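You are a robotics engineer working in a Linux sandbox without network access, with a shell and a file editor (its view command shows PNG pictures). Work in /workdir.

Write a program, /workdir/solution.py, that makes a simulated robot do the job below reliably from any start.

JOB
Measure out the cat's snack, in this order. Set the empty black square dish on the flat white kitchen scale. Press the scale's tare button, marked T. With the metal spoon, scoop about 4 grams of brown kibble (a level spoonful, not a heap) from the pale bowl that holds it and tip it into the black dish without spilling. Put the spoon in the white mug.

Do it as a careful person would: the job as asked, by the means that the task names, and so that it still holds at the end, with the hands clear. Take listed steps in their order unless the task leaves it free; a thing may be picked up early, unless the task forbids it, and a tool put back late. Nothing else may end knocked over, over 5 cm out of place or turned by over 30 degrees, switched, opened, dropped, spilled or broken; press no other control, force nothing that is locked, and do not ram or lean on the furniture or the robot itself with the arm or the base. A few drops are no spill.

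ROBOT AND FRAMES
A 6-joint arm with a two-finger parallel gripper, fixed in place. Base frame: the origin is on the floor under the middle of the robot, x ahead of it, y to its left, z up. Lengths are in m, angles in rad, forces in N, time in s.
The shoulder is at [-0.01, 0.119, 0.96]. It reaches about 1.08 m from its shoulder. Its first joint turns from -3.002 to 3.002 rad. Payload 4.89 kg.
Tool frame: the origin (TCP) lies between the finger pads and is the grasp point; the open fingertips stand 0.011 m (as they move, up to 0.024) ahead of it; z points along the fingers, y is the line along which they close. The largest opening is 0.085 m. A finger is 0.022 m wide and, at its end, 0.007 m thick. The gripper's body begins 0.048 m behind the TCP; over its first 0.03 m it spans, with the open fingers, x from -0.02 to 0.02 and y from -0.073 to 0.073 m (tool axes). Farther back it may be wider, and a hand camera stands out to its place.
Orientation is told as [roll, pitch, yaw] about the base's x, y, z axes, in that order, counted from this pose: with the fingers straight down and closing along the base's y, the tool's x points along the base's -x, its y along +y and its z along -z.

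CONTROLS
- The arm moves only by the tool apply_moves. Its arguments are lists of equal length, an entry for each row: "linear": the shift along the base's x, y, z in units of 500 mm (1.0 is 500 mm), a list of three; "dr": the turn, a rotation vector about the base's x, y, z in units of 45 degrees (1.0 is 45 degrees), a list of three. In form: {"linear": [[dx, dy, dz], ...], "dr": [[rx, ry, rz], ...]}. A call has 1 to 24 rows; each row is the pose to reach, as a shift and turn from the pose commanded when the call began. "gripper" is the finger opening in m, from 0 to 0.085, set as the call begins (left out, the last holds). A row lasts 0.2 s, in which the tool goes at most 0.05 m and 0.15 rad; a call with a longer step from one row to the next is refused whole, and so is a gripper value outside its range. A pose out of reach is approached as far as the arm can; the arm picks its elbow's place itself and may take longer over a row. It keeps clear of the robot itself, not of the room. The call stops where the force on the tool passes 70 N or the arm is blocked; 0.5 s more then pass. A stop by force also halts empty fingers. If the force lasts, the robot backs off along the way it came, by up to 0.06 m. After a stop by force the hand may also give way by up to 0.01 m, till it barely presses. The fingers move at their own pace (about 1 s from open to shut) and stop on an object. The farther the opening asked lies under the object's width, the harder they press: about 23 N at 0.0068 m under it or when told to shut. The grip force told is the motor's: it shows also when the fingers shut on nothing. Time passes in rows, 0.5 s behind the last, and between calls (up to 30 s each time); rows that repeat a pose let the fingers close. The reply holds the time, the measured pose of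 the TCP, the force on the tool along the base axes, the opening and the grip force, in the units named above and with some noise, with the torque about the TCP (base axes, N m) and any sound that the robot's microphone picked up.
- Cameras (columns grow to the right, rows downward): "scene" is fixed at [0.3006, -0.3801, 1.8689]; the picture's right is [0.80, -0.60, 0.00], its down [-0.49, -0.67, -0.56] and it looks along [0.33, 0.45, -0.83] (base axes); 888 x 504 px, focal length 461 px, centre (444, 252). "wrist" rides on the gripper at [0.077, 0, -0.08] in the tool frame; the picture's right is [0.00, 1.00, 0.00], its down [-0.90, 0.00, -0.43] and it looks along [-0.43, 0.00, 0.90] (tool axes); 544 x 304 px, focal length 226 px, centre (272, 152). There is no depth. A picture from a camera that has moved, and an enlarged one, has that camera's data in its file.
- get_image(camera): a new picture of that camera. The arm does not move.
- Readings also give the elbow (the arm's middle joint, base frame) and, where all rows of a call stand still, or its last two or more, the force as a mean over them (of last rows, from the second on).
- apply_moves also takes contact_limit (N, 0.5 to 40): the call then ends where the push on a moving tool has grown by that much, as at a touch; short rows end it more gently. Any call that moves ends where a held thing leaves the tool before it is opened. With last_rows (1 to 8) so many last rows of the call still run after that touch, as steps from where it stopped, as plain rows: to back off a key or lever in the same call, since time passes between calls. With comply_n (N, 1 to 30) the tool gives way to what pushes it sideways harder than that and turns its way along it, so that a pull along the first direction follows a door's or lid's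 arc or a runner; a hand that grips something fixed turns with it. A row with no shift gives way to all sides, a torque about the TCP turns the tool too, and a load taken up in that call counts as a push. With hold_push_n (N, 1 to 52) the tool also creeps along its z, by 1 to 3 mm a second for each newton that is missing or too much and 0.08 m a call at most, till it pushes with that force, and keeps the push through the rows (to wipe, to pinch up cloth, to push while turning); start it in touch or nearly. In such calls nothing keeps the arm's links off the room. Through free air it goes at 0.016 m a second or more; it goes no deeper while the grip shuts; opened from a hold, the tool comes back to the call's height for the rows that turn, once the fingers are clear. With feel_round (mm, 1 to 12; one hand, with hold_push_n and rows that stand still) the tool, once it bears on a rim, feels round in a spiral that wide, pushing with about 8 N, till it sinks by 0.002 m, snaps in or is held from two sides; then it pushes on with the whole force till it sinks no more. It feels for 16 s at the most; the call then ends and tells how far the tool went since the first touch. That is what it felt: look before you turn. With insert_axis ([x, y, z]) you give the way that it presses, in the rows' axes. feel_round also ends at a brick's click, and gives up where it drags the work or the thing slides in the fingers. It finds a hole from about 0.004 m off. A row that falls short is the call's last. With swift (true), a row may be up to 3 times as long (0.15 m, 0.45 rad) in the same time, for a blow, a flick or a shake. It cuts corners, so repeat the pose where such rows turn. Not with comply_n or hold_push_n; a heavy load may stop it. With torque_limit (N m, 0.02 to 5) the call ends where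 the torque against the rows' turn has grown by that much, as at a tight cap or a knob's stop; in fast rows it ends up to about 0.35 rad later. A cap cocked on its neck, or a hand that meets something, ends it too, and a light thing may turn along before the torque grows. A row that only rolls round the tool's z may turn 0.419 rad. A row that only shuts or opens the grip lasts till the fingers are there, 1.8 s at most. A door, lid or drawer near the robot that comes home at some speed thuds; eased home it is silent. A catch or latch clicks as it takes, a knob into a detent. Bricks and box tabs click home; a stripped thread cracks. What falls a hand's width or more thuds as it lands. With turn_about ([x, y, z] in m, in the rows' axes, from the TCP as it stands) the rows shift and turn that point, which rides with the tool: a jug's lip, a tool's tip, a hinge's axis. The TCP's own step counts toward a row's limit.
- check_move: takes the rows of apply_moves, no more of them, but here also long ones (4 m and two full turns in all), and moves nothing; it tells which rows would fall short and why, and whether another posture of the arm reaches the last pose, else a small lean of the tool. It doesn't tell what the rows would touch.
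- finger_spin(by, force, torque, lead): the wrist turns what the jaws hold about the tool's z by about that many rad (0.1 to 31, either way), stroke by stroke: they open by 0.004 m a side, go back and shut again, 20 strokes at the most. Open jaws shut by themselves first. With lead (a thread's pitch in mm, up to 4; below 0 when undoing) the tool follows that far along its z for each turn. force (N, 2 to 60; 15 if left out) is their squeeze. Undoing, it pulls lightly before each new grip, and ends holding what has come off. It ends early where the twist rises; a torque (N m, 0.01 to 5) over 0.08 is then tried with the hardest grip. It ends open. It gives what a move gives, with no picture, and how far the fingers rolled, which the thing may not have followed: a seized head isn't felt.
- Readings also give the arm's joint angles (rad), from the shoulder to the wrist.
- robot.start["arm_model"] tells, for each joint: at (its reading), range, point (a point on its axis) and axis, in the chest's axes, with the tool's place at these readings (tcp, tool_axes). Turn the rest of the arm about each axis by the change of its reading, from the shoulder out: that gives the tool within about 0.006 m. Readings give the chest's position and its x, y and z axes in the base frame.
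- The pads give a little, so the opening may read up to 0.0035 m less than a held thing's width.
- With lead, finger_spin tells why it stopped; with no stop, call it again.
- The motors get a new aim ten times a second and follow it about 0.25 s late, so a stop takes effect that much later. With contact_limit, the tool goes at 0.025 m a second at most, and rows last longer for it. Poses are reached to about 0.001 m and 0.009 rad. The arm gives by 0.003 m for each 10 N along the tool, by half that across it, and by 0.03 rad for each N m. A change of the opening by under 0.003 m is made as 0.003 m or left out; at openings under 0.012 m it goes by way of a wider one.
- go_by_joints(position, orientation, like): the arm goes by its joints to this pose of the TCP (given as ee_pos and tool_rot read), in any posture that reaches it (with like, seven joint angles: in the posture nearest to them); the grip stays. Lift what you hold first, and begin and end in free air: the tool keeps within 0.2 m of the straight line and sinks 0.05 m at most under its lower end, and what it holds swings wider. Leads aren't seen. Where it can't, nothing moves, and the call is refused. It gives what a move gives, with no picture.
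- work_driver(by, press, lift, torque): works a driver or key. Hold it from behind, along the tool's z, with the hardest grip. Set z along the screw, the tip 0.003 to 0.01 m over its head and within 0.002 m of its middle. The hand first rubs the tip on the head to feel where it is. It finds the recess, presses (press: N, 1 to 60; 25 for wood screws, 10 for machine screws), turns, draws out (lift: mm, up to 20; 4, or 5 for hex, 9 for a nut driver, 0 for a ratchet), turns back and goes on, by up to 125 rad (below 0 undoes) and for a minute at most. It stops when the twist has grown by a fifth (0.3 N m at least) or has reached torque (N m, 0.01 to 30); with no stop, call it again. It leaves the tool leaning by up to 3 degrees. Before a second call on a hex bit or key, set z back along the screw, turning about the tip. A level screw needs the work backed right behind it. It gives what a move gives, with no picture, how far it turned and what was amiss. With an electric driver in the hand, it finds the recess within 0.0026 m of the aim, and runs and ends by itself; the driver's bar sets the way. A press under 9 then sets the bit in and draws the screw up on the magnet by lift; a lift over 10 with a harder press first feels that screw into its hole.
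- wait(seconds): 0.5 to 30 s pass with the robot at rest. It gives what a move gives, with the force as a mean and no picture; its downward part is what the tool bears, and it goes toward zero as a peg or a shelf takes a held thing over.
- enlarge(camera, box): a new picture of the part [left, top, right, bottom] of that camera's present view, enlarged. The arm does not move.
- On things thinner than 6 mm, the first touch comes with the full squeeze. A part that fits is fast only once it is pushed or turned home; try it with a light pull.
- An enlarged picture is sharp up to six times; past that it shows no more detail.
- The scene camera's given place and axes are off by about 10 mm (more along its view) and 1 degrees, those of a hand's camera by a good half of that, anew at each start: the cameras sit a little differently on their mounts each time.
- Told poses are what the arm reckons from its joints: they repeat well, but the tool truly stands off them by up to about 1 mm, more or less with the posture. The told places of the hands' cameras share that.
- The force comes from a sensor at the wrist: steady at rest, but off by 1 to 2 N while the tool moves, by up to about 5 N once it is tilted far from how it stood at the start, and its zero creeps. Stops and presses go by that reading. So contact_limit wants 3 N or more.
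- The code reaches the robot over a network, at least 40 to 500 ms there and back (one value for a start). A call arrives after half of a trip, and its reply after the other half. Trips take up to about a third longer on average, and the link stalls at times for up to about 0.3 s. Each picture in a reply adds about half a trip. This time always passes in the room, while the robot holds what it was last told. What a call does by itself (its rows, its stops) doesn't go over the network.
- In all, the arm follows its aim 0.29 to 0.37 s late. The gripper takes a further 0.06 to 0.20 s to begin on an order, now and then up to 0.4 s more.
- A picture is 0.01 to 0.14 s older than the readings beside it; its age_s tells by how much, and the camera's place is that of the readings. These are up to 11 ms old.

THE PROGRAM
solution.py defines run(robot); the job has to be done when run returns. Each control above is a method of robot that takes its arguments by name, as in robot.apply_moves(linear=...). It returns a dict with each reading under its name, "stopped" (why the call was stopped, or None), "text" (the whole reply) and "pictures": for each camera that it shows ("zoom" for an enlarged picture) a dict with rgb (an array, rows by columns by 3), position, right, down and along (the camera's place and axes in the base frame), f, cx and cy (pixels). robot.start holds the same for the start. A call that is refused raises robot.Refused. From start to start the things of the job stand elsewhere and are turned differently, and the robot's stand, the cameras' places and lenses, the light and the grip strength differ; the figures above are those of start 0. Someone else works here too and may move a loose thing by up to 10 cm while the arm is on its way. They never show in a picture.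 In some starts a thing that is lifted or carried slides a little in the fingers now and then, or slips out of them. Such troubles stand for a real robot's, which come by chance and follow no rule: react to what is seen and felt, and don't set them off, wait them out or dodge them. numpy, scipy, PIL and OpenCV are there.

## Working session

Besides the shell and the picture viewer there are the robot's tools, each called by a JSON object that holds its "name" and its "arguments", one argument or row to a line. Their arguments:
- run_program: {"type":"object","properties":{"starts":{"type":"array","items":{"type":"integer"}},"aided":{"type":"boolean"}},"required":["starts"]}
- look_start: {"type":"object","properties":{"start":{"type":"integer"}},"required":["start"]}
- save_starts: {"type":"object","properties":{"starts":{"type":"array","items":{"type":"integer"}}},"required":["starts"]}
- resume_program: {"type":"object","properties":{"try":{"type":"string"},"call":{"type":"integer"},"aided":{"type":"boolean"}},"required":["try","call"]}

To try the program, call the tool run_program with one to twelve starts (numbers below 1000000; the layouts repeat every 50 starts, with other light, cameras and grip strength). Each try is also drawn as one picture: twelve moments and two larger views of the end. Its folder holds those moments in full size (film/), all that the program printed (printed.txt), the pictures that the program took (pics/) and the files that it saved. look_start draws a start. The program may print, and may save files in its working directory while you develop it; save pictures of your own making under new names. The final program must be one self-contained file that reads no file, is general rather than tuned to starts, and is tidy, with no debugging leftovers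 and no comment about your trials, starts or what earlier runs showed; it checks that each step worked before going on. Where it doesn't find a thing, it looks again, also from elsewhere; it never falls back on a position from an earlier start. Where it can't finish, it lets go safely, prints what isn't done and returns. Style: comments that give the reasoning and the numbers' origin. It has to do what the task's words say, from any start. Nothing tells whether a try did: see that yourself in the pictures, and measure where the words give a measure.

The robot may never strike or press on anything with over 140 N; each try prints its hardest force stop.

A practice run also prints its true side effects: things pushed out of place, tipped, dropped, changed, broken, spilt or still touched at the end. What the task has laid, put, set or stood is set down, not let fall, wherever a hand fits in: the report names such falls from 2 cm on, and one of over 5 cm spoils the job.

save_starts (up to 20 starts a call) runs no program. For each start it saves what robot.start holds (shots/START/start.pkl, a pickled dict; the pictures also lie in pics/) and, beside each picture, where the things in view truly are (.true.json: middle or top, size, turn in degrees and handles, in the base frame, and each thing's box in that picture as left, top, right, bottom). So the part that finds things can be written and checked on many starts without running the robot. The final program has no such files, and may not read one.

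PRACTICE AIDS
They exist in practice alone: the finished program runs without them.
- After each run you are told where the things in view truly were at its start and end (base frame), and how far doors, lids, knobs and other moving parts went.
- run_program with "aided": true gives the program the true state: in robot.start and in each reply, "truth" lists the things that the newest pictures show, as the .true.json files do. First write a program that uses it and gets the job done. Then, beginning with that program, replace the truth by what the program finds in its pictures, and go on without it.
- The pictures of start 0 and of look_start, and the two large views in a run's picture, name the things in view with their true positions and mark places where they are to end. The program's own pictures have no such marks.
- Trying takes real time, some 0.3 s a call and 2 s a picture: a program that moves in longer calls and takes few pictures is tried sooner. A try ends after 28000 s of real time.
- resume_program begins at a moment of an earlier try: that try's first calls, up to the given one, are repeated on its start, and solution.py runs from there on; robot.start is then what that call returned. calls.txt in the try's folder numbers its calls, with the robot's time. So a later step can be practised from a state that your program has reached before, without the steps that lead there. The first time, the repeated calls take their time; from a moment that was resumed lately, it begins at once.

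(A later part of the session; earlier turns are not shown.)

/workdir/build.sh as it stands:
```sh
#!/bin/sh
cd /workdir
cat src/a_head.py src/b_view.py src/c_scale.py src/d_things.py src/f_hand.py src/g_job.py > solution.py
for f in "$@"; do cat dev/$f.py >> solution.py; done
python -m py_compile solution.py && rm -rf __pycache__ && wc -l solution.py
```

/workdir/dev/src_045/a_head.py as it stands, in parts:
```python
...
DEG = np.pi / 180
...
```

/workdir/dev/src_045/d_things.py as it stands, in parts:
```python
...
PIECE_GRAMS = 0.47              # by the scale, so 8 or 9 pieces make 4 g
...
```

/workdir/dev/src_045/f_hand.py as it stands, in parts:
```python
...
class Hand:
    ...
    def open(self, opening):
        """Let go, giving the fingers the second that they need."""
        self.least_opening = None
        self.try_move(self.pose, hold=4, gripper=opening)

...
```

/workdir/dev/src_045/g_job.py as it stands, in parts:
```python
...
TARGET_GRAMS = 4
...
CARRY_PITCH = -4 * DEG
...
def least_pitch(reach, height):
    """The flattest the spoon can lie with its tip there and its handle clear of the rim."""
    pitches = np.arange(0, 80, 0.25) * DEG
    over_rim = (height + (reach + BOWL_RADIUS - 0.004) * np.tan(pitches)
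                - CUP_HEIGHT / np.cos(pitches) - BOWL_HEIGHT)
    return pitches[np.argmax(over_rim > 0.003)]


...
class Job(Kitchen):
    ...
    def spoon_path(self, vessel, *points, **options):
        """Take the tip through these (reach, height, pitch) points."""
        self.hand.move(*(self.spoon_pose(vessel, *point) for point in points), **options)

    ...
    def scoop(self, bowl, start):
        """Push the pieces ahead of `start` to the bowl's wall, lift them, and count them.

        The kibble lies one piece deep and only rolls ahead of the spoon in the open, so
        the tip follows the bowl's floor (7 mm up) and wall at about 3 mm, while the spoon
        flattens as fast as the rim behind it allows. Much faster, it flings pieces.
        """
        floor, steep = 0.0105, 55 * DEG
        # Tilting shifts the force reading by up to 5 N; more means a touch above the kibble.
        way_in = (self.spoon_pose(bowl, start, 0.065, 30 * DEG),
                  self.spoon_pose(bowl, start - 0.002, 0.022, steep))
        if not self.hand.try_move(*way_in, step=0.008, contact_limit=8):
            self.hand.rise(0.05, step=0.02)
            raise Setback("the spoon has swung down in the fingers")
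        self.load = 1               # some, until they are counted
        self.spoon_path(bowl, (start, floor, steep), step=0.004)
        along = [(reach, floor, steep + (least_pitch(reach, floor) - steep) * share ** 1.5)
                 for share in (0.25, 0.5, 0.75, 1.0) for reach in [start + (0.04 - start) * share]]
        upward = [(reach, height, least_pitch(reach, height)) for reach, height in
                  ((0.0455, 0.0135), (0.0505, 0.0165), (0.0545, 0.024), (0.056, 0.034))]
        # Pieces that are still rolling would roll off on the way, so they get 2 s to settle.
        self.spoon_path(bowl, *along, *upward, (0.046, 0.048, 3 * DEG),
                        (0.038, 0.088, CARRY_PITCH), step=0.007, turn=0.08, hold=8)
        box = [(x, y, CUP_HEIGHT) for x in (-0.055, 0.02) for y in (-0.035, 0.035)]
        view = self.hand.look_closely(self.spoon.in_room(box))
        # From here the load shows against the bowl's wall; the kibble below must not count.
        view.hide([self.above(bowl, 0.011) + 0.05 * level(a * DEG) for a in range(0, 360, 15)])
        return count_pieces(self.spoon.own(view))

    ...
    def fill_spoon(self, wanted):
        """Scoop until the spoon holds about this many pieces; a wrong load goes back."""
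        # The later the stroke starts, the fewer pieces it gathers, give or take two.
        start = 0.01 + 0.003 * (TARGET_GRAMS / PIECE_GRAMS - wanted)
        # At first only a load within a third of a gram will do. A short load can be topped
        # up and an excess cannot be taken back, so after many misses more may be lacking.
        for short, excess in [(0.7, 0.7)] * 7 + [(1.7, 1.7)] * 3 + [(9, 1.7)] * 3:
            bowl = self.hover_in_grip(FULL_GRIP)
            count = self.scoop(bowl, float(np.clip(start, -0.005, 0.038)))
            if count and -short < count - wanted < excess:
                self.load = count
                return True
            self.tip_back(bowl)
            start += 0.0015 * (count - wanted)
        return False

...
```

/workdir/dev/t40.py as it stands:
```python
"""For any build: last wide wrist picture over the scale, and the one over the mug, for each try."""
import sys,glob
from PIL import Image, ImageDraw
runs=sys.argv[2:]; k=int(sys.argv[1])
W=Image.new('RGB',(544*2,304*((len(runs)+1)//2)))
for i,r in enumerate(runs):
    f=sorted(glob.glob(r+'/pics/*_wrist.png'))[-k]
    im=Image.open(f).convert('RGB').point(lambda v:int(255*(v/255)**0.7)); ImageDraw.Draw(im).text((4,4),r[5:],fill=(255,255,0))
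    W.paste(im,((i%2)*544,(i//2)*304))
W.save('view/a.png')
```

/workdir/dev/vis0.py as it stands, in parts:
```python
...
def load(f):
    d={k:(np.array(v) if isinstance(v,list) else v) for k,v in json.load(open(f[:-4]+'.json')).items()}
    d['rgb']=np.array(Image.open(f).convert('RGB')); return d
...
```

{"name": "run_program", "arguments": {
  "starts": [665,138,559,612,719,881]
}}

```text
start 665: the program ran to its end; ended at 639 s after 354 calls; force stops 0; side effects: none; picture: runs/046_start665/film.png
truly, at the start (base frame, m): feeder dish middle [0.595, -0.091, 0.932], turned 14.0 degrees; kitchen scale pan top [0.668, -0.26, 0.928], turned -90.0 degrees; kitchen scale tare button middle [0.564, -0.315, 0.929], slid to -0.0 (shut 0.0, open 0.002); dessert spoon middle [0.665, 0.393, 0.914], turned 38.0 degrees; cat bowl middle [0.607, 0.067, 0.932], turned -178.0 degrees; mug middle [0.816, 0.324, 0.96], turned -120.0 degrees
truly, at the end (base frame, m): feeder dish middle [0.668, -0.259, 0.95], turned 0.0 degrees; kitchen scale pan top [0.668, -0.26, 0.928], turned -90.0 degrees; kitchen scale tare button middle [0.564, -0.315, 0.929], slid to -0.0 (shut 0.0, open 0.002); dessert spoon middle [0.606, 0.241, 0.914], turned -180.0 degrees; cat bowl middle [0.607, 0.065, 0.932], turned -178.0 degrees; mug middle [0.816, 0.324, 0.96], turned -120.0 degrees; kettle middle [0.852, 0.191, 1.024], turned 125.0 degrees; kettle lid middle [0.868, 0.168, 1.125], turned to -0.0 degrees (shut 0.0, open 82.0); small tray middle [0.835, 0.36, 0.916], turned -85.0 degrees; kettle base middle [0.87, 0.165, 0.921], turned 125.0 degrees; frothing jug middle [0.793, -0.078, 1.022], turned -110.0 degrees; frother lid middle [0.785, -0.1,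 1.098], turned -110.0 degrees; milk frother middle [0.785, -0.1, 0.939], turned -110.0 degrees
truly, parts that move: kitchen scale tare button slides from 0 (shut) to 2 (open) mm: -0 at the start, -0 to -0 on the way, -0 at the end; kettle lid turns from 0 (shut) to 82 (open) degrees: -0 at the start, -0 to -0 on the way, -0 at the end; milk frother start button slides from 0 (shut) to 2 (open) mm: -0 at the start, -0 to -0 on the way, -0 at the end; microwave door turns from 0 (shut) to 100 (open) degrees: 0 at the start, 0 to 0 on the way, 0 at the end; microwave timer dial turns from 0 (shut) to 300 (open) degrees: 0 at the start, 0 to 0 on the way, 0 at the end; microwave turntable turns from 0 (shut) to 90 (open) degrees: 0 at the start, 0 to 0 on the way, 0 at the end; washing machine program dial turns from 0 (shut) to 315 (open) degrees: 0 at the start, 0 to 0 on the way, 0 at the end; washing machine soap drawer slides from 0 (shut) to 200 (open) mm: 0 at the start, 0 to 0 on the way, 0 at the end
Not done: taring the scale; measuring out 4 g of kibble; putting the spoon in the mug. The scale last showed 0 g.

start 138: the program ran to its end; ended at 731 s after 354 calls; force stops 0; side effects: none; picture: runs/046_start138/film.png
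truly, at the start (base frame, m): feeder dish middle [0.531, -0.118, 0.932], turned -174.0 degrees; kitchen scale pan top [0.618, -0.36, 0.928], turned -90.0 degrees; kitchen scale tare button middle [0.514, -0.415, 0.929], slid to -0.0 (shut 0.0, open 0.002); dessert spoon middle [0.607, 0.191, 0.914], turned 43.0 degrees; cat bowl middle [0.57, 0.02, 0.932], turned -90.0 degrees; mug middle [0.766, 0.224, 0.96], turned -120.0 degrees
truly, at the end (base frame, m): feeder dish middle [0.617, -0.359, 0.95], turned -180.0 degrees; kitchen scale pan top [0.618, -0.36, 0.928], turned -90.0 degrees; kitchen scale tare button middle [0.514, -0.415, 0.929], slid to -0.0 (shut 0.0, open 0.002); dessert spoon middle [0.568, 0.197, 0.914], turned -180.0 degrees; cat bowl middle [0.57, 0.02, 0.932], turned -90.0 degrees; mug middle [0.766, 0.224, 0.96], turned -120.0 degrees; kettle middle [0.802, 0.091, 1.024], turned 125.0 degrees; small tray middle [0.785, 0.26, 0.916], turned -85.0 degrees; kettle lid middle [0.818, 0.068, 1.125], turned to -0.0 degrees (shut 0.0, open 82.0); kettle base middle [0.82, 0.065, 0.921], turned 125.0 degrees; kettle switch middle [0.868, 0.166, 0.948], turned to 0.0 degrees (shut 0.0, open 14.0); milk frother start button middle [0.677, -0.179, 0.941], slid to -0.0 (shut 0.0, open 0.002); frothing jug middle [0.743, -0.178, 1.022], turned -110.0 degrees; frother lid middle [0.735, -0.2, 1.098], turned -110.0 degrees; kitchen roll middle [0.975, 0.335, 1.025], turned -90.0 degrees; milk frother middle [0.735, -0.2, 0.939], turned -110.0 degrees
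truly, parts that move: kitchen scale tare button slides from 0 (shut) to 2 (open) mm: -0 at the start, -0 to -0 on the way, -0 at the end; kettle lid turns from 0 (shut) to 82 (open) degrees: -0 at the start, -0 to -0 on the way, -0 at the end; kettle switch turns from 0 (shut) to 14 (open) degrees: 0 at the start, 0 to 0 on the way, 0 at the end; milk frother start button slides from 0 (shut) to 2 (open) mm: -0 at the start, -0 to -0 on the way, -0 at the end; microwave door turns from 0 (shut) to 100 (open) degrees: 0 at the start, 0 to 0 on the way, 0 at the end; microwave turntable turns from 0 (shut) to 90 (open) degrees: 0 at the start, 0 to 0 on the way, 0 at the end; microwave timer dial turns from 0 (shut) to 300 (open) degrees: 0 at the start, 0 to 0 on the way, 0 at the end; microwave power dial turns from 0 (shut) to 180 (open) degrees: 180 at the start, 180 to 180 on the way, 180 at the end
Not done: taring the scale; measuring out 4 g of kibble; putting the spoon in the mug. The scale last showed 0 g.

start 559: the program ran to its end; ended at 794 s after 479 calls; force stops 0; side effects: none; picture: runs/046_start559/film.png
truly, at the start (base frame, m): feeder dish middle [0.558, -0.14, 0.932], turned -92.0 degrees; kitchen scale pan top [0.618, -0.31, 0.928], turned -90.0 degrees; kitchen scale tare button middle [0.514, -0.365, 0.929], slid to -0.0 (shut 0.0, open 0.002); dessert spoon middle [0.51, 0.424, 0.914], turned -178.0 degrees; cat bowl middle [0.532, 0.057, 0.932], turned 96.0 degrees; mug middle [0.766, 0.274, 0.96], turned -120.0 degrees; frother lid middle [0.735, -0.15, 1.098], turned -110.0 degrees; frothing jug middle [0.743, -0.128, 1.022], turned -110.0 degrees; milk frother start button middle [0.677, -0.129, 0.941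], slid to -0.0 (shut 0.0, open 0.002); milk frother middle [0.735, -0.15, 0.939], turned -110.0 degrees; kitchen scale middle [0.6, -0.31, 0.919], turned -90.0 degrees; kettle lid middle [0.818, 0.118, 1.125], turned to -0.0 degrees (shut 0.0, open 82.0); match box middle [0.82, -0.29, 1.184], turned -10.0 degrees
truly, at the end (base frame, m): feeder dish middle [0.619, -0.31, 0.95], turned -90.0 degrees; kitchen scale pan top [0.618, -0.31, 0.928], turned -90.0 degrees; kitchen scale tare button middle [0.514, -0.365, 0.929], slid to -0.0 (shut 0.0, open 0.002); dessert spoon middle [0.531, 0.241, 0.914], turned 180.0 degrees; cat bowl middle [0.532, 0.057, 0.932], turned 96.0 degrees; mug middle [0.766, 0.274, 0.96], turned -120.0 degrees; kettle middle [0.802, 0.141, 1.024], turned 125.0 degrees; small tray middle [0.785, 0.31, 0.916], turned -85.0 degrees; kettle lid middle [0.818, 0.118, 1.125], turned to -0.0 degrees (shut 0.0, open 82.0); kettle base middle [0.82, 0.115, 0.921], turned 125.0 degrees; washing machine soap drawer middle [0.599, 0.061, 0.758], slid to 0.0 (shut 0.0, open 0.2); kettle switch middle [0.868, 0.216, 0.948], turned to 0.0 degrees (shut 0.0, open 14.0); frothing jug middle [0.743, -0.128, 1.022], turned -110.0 degrees; frother lid middle [0.735, -0.15, 1.098], turned -110.0 degrees; milk frother middle [0.735, -0.15, 0.939], turned -110.0 degrees; washing machine program dial middle [0.508, -0.117, 0.764], turned to 0.0 degrees (shut 0.0, open 315.0)
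truly, parts that move: kitchen scale tare button slides from 0 (shut) to 2 (open) mm: -0 at the start, -0 to -0 on the way, -0 at the end; milk frother start button slides from 0 (shut) to 2 (open) mm: -0 at the start, -0 to -0 on the way, -0 at the end; kettle lid turns from 0 (shut) to 82 (open) degrees: -0 at the start, -0 to -0 on the way, -0 at the end; kettle switch turns from 0 (shut) to 14 (open) degrees: 0 at the start, 0 to 0 on the way, 0 at the end; washing machine soap drawer slides from 0 (shut) to 200 (open) mm: 0 at the start, 0 to 0 on the way, 0 at the end; microwave door turns from 0 (shut) to 100 (open) degrees: 0 at the start, 0 to 0 on the way, 0 at the end; microwave turntable turns from 0 (shut) to 90 (open) degrees: 0 at the start, 0 to 0 on the way, 0 at the end; washing machine program dial turns from 0 (shut) to 315 (open) degrees: 0 at the start, 0 to 0 on the way, 0 at the end
Looking again at 3: the held thing slipped out.
Not done: taring the scale; measuring out 4 g of kibble; putting the spoon in the mug. The scale last showed 0 g.

start 612: the program ran to its end; ended at 631 s after 354 calls; force stops 0; side effects: none; picture: runs/046_start612/film.png
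truly, at the start (base frame, m): feeder dish middle [0.641, -0.086, 0.932], turned -2.0 degrees; kitchen scale pan top [0.668, -0.31, 0.928], turned -90.0 degrees; dessert spoon middle [0.621, 0.365, 0.914], turned 109.0 degrees; cat bowl middle [0.589, 0.083, 0.932], turned -152.0 degrees; mug middle [0.816, 0.274, 0.96], turned -120.0 degrees; kettle lid middle [0.868, 0.118, 1.125], turned to -0.0 degrees (shut 0.0, open 82.0)
truly, at the end (base frame, m): feeder dish middle [0.668, -0.309, 0.95], turned 0.0 degrees; dessert spoon middle [0.588, 0.26, 0.914], turned 180.0 degrees; cat bowl middle [0.589, 0.083, 0.932], turned -152.0 degrees; mug middle [0.816, 0.274, 0.96], turned -120.0 degrees; small tray middle [0.835, 0.31, 0.916], turned -85.0 degrees; kettle middle [0.852, 0.141, 1.024], turned 125.0 degrees; kettle lid middle [0.868, 0.118, 1.125], turned to -0.0 degrees (shut 0.0, open 82.0); kettle base middle [0.87, 0.115, 0.921], turned 125.0 degrees; kettle switch middle [0.918, 0.216, 0.948], turned to 0.0 degrees (shut 0.0, open 14.0); milk frother start button middle [0.727, -0.129, 0.941], slid to -0.0 (shut 0.0, open 0.002); frothing jug middle [0.793, -0.128, 1.022], turned -110.0 degrees
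truly, parts that move: kettle lid turns from 0 (shut) to 82 (open) degrees: -0 at the start, -0 to -0 on the way, -0 at the end; milk frother start button slides from 0 (shut) to 2 (open) mm: -0 at the start, -0 to -0 on the way, -0 at the end; washing machine soap drawer slides from 0 (shut) to 200 (open) mm: 0 at the start, 0 to 0 on the way, 0 at the end; kitchen scale tare button slides from 0 (shut) to 2 (open) mm: -0 at the start, -0 to -0 on the way, -0 at the end; microwave door turns from 0 (shut) to 100 (open) degrees: 0 at the start, 0 to 0 on the way, 0 at the end; microwave power dial turns from 0 (shut) to 180 (open) degrees: 180 at the start, 180 to 180 on the way, 180 at the end; microwave turntable turns from 0 (shut) to 90 (open) degrees: 0 at the start, 0 to 0 on the way, 0 at the end; microwave timer dial turns from 0 (shut) to 300 (open) degrees: 0 at the start, 0 to 0 on the way, 0 at the end
Not done: taring the scale; measuring out 4 g of kibble; putting the spoon in the mug. The scale last showed 0 g.

start 719: the program ran to its end; ended at 674 s after 354 calls; force stops 0; side effects: none; picture: runs/046_start719/film.png
truly, at the start (base frame, m): feeder dish middle [0.515, -0.108, 0.932], turned 174.0 degrees; kitchen scale pan top [0.618, -0.31, 0.928], turned -90.0 degrees; kitchen scale tare button middle [0.514, -0.365, 0.929], slid to -0.0 (shut 0.0, open 0.002); dessert spoon middle [0.585, 0.266, 0.914], turned 80.0 degrees; cat bowl middle [0.564, 0.116, 0.932], turned -153.0 degrees; mug middle [0.766, 0.274, 0.96], turned -120.0 degrees; frother lid middle [0.735, -0.15, 1.098], turned -110.0 degrees; frothing jug middle [0.743, -0.128, 1.022], turned -110.0 degrees; kettle lid middle [0.818, 0.118, 1.125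], turned to -0.0 degrees (shut 0.0, open 82.0); milk frother start button middle [0.677, -0.129, 0.941], slid to -0.0 (shut 0.0, open 0.002); milk frother middle [0.735, -0.15, 0.939], turned -110.0 degrees; match box middle [0.82, -0.29, 1.184], turned -10.0 degrees; kettle middle [0.802, 0.141, 1.024], turned 125.0 degrees
truly, at the end (base frame, m): feeder dish middle [0.618, -0.309, 0.95], turned -180.0 degrees; dessert spoon middle [0.563, 0.293, 0.914], turned -180.0 degrees; cat bowl middle [0.564, 0.116, 0.932], turned -153.0 degrees; mug middle [0.766, 0.274, 0.96], turned -120.0 degrees; small tray middle [0.785, 0.31, 0.916], turned -85.0 degrees; kettle middle [0.802, 0.141, 1.024], turned 125.0 degrees; kettle lid middle [0.818, 0.118, 1.125], turned to -0.0 degrees (shut 0.0, open 82.0); kettle switch middle [0.868, 0.216, 0.948], turned to 0.0 degrees (shut 0.0, open 14.0); kettle base middle [0.82, 0.115, 0.921], turned 125.0 degrees; kitchen roll middle [0.975, 0.385, 1.025], turned -90.0 degrees; milk frother start button middle [0.677, -0.129, 0.941], slid to -0.0 (shut 0.0, open 0.002)
truly, parts that move: kitchen scale tare button slides from 0 (shut) to 2 (open) mm: -0 at the start, -0 to -0 on the way, -0 at the end; kettle lid turns from 0 (shut) to 82 (open) degrees: -0 at the start, -0 to -0 on the way, -0 at the end; milk frother start button slides from 0 (shut) to 2 (open) mm: -0 at the start, -0 to -0 on the way, -0 at the end; kettle switch turns from 0 (shut) to 14 (open) degrees: 0 at the start, 0 to 0 on the way, 0 at the end; microwave door turns from 0 (shut) to 100 (open) degrees: 0 at the start, 0 to 0 on the way, 0 at the end; microwave power dial turns from 0 (shut) to 180 (open) degrees: 180 at the start, 180 to 180 on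 the way, 180 at the end; microwave turntable turns from 0 (shut) to 90 (open) degrees: 0 at the start, 0 to 0 on the way, 0 at the end; microwave timer dial turns from 0 (shut) to 300 (open) degrees: 0 at the start, 0 to 0 on the way, 0 at the end
Not done: taring the scale; measuring out 4 g of kibble; putting the spoon in the mug. The scale last showed 0 g.

start 881: the program ran to its end; ended at 904 s after 515 calls; force stops 0; side effects: none; picture: runs/046_start881/film.png
truly, at the start (base frame, m): feeder dish middle [0.586, -0.093, 0.932], turned -1.0 degrees; kitchen scale pan top [0.668, -0.26, 0.928], turned -90.0 degrees; kitchen scale tare button middle [0.564, -0.315, 0.929], slid to -0.0 (shut 0.0, open 0.002); dessert spoon middle [0.692, 0.393, 0.914], turned -160.0 degrees; cat bowl middle [0.604, 0.156, 0.932], turned -176.0 degrees; mug middle [0.816, 0.324, 0.96], turned -120.0 degrees; kettle lid middle [0.868, 0.168, 1.125], turned to -0.0 degrees (shut 0.0, open 82.0); frother lid middle [0.785, -0.1, 1.098], turned -110.0 degrees; frothing jug middle [0.793, -0.078, 1.022], turned -110.0 degrees; milk frother start button middle [0.727, -0.079, 0.941], slid to -0.0 (shut 0.0, open 0.002); kettle middle [0.852, 0.191, 1.024], turned 125.0 degrees; milk frother middle [0.785, -0.1, 0.939], turned -110.0 degrees
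truly, at the end (base frame, m): feeder dish middle [0.668, -0.259, 0.95], turned 0.0 degrees; kitchen scale pan top [0.668, -0.26, 0.928], turned -90.0 degrees; kitchen scale tare button middle [0.564, -0.315, 0.929], slid to -0.0 (shut 0.0, open 0.002); dessert spoon middle [0.603, 0.331, 0.914], turned -180.0 degrees; cat bowl middle [0.604, 0.155, 0.932], turned -176.0 degrees; mug middle [0.816, 0.324, 0.96], turned -120.0 degrees; small tray middle [0.835, 0.36, 0.916], turned -85.0 degrees; kettle middle [0.852, 0.191, 1.024], turned 125.0 degrees; kettle lid middle [0.868, 0.168, 1.125], turned to -0.0 degrees (shut 0.0, open 82.0); kettle base middle [0.87, 0.165, 0.921], turned 125.0 degrees; dishwasher program dial middle [0.468, 0.572, 0.767], turned to 0.0 degrees (shut 0.0, open 240.0); kitchen roll middle [1.025, 0.435, 1.025], turned -90.0 degrees
truly, parts that move: kitchen scale tare button slides from 0 (shut) to 2 (open) mm: -0 at the start, -0 to -0 on the way, -0 at the end; kettle lid turns from 0 (shut) to 82 (open) degrees: -0 at the start, -0 to -0 on the way, -0 at the end; milk frother start button slides from 0 (shut) to 2 (open) mm: -0 at the start, -0 to -0 on the way, -0 at the end; washing machine soap drawer slides from 0 (shut) to 200 (open) mm: 0 at the start, 0 to 0 on the way, 0 at the end; microwave door turns from 0 (shut) to 100 (open) degrees: 0 at the start, 0 to 0 on the way, 0 at the end; microwave power dial turns from 0 (shut) to 180 (open) degrees: 180 at the start, 180 to 180 on the way, 180 at the end; microwave timer dial turns from 0 (shut) to 300 (open) degrees: 0 at the start, 0 to 0 on the way, 0 at the end; microwave turntable turns from 0 (shut) to 90 (open) degrees: 0 at the start, 0 to 0 on the way, 0 at the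 end
Looking again at 1: the spoon has swung down in the fingers.
Looking again at 1: the held thing slipped out.
Looking again at 1: the spoon is not where it was.
Looking again at 2: the held thing slipped out.
Not done: taring the scale; measuring out 4 g of kibble; putting the spoon in the mug. The scale last showed 0 g.
```

```bash
cd /workdir && ./build.sh; cat > dev/t48.py <<'EOF'
import sys,glob,pickle,numpy as np
from collections import defaultdict
D=defaultdict(list)
for r in sys.argv[1:]:
    L=pickle.load(open(r+'/scoops.pkl','rb'))
    print(r[5:],' '.join('%d:%d%s'%(e['v'],e['count'],'*'*len(e['strays'])) for e in L))
    print('    err %.1f'%(1e3*L[-1]['err']),'slide',(1e3*L[0]['slide']).round(1),(1e3*L[-1]['slide']).round(1),'strays',L[-1]['strays'])
    for e in L: D[e['v'],e['start']].append(e['count'])
for k in sorted(D): print(k,len(D[k]),'mean %.1f sd %.1f'%(np.mean(D[k]),np.std(D[k])),np.bincount(D[k]))
EOF
python dev/t48.py runs/046_*
```

```text
1559 solution.py
046_start138 0:6** 1:4** 2:6** 0:8** 1:7** 2:9** 0:11** 1:7** 2:8** 0:11** 1:10** 2:6** 0:13** 1:7** 2:6** 0:7** 1:10** 2:8** 0:7** 1:5** 2:8** 0:8** 1:6** 2:6**
    err 1.2 slide [ 2.6 -0.5  0.1] [ 2.6  0.  -3.4] strays [(-0.02, -0.065), (0.013, -0.066)]
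046_start559 0:6** 1:8** 0:11** 1:7** 2:5** 0:9* 1:9** 2:6** 0:10** 1:6** 2:6** 0:9** 1:7* 2:9** 0:11** 1:12** 2:6** 0:11** 1:11** 2:5* 0:8* 1:10** 2:9**
    err 1.2 slide [-0.5  0.4 -0.2] [0.8 0.3 0.1] strays [(-0.032, -0.058), (0.032, -0.06)]
046_start612 0:9** 1:10** 2:7** 0:11** 1:11** 2:11** 0:12** 1:9** 2:8** 0:13** 1:9** 2:8** 0:12** 1:7** 2:9** 0:10** 1:9** 2:5** 0:10** 1:13** 2:11** 0:11** 1:10** 2:14**
    err -0.0 slide [2.7 0.  0.2] [ 2.7  0.1 -0.4] strays [(-0.024, -0.063), (0.014, -0.067)]
046_start665 0:10* 1:7* 2:10* 0:12* 1:11* 2:10* 0:15* 1:8* 2:6* 0:11* 1:10* 2:9* 0:13* 1:7* 2:9* 0:11* 1:7* 2:12* 0:14* 1:6* 2:9* 0:10* 1:12* 2:13*
    err -0.3 slide [2.4 0.3 0. ] [ 2.4  0.1 -0.5] strays [(0.012, -0.067)]
046_start719 0:9* 1:8* 2:5* 0:12* 1:13* 2:7* 0:8* 1:12* 2:6* 0:13* 1:10* 2:8* 0:12* 1:10* 2:7 0:9* 1:8* 2:8* 0:14* 1:9 2:10* 0:11* 1:9* 2:7*
    err 2.0 slide [1.6 0.1 0.1] [ 1.7 -0.1 -0.6] strays [(0.012, -0.066)]
046_start881 2:5* 0:11* 1:10* 2:5* 0:8* 1:8* 2:7* 0:13* 1:7* 2:4* 0:9* 1:10* 2:8* 0:12* 1:6* 2:10* 0:10* 1:7* 2:4* 0:12* 1:7* 2:10*
    err 0.9 slide [-1.8  0.   0.1] [-2.5  0.1 -0.9] strays [(0.025, -0.063)]
(0, -0.002) 24 mean 10.7 sd 1.6 [0 0 0 0 0 0 0 1 3 1 3 9 4 3]
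(0, 0.01) 23 mean 10.3 sd 2.5 [0 0 0 0 0 0 2 1 2 5 3 2 3 2 2 1]
(1, -0.002) 24 mean 9.0 sd 2.0 [0 0 0 0 0 0 3 5 1 3 7 2 2 1]
(1, 0.01) 23 mean 8.2 sd 2.1 [0 0 0 0 1 1 1 7 4 3 3 1 1 1]
(2, -0.002) 24 mean 8.2 sd 2.6 [0 0 0 0 1 3 4 2 4 3 3 1 1 1 1]
(2, 0.01) 23 mean 7.3 sd 1.8 [0 0 0 0 1 3 5 3 4 4 2 1]
```

```bash
cd /workdir && python dev/t40.py 1 runs/046_* && python - <<'EOF'
import glob,pickle,numpy as np
for r in sorted(glob.glob('/workdir/runs/046_*')):
    L=pickle.load(open(r+'/scoops.pkl','rb'))
    print(r[-9:],[(i,e['v'],e['count'],s) for i,e in enumerate(L) for s in e['strays'] if np.hypot(*s)>0.072])
EOF
```

```text
_start138 []
_start559 []
_start612 []
_start665 []
_start719 []
_start881 []
```

View /workdir/view/a.png

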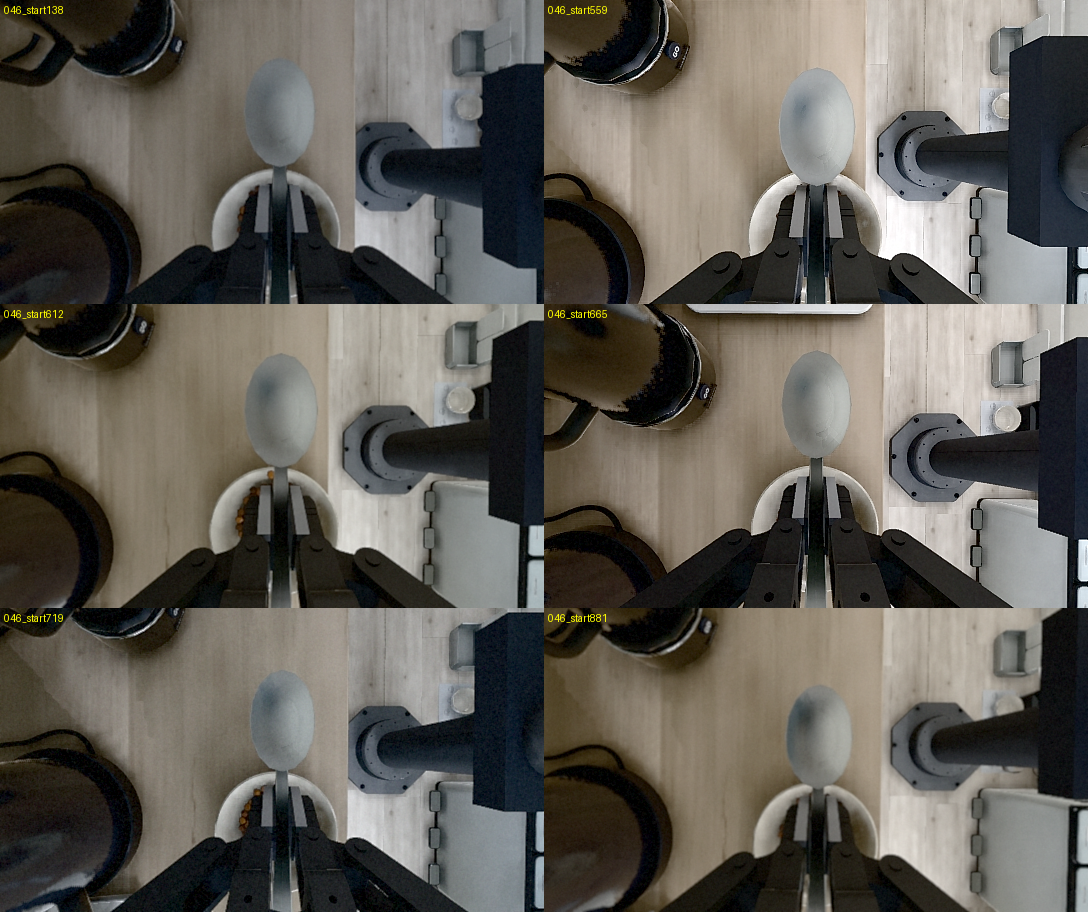

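```bash
cd /workdir && python - <<'EOF'
p='src/g_job.py'
s=open(p).read()
a='''        upward = [(reach, height, least_pitch(reach, height)) for reach, height in
                  ((0.0455, 0.0135), (0.0505, 0.0165), (0.0545, 0.024), (0.056, 0.034))]
        # Pieces that are still rolling would roll off on the way, so they get 2 s to settle.
        self.spoon_path(bowl, *along, *upward, (0.046, 0.048, 3 * DEG),
                        (0.038, 0.088, CARRY_PITCH), step=0.007, turn=0.08, hold=8)
'''
b='''        # The tip leaves the wall two pieces' height under the rim, so none is pushed over it.
        upward = [(reach, height, least_pitch(reach, height)) for reach, height in
                  ((0.0455, 0.0135), (0.0505, 0.0165), (0.0545, 0.024), (0.055, 0.029),
                   (0.046, 0.04))]
        # Pieces that are still rolling would roll off on the way, so they get 2 s to settle.
        self.spoon_path(bowl, *along, *upward, (0.04, 0.05, 2 * DEG),
                        (0.036, 0.088, CARRY_PITCH), step=0.007, turn=0.08, hold=8)
'''
assert a in s; s=s.replace(a,b)
a="start = 0.01 + 0.003 * (TARGET_GRAMS / PIECE_GRAMS - wanted)"
b="start = 0.003 + 0.0038 * (TARGET_GRAMS / PIECE_GRAMS - wanted)"
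assert a in s; s=s.replace(a,b)
open(p,'w').write(s)
EOF
./build.sh trace
```

```text
1625 solution.py
```

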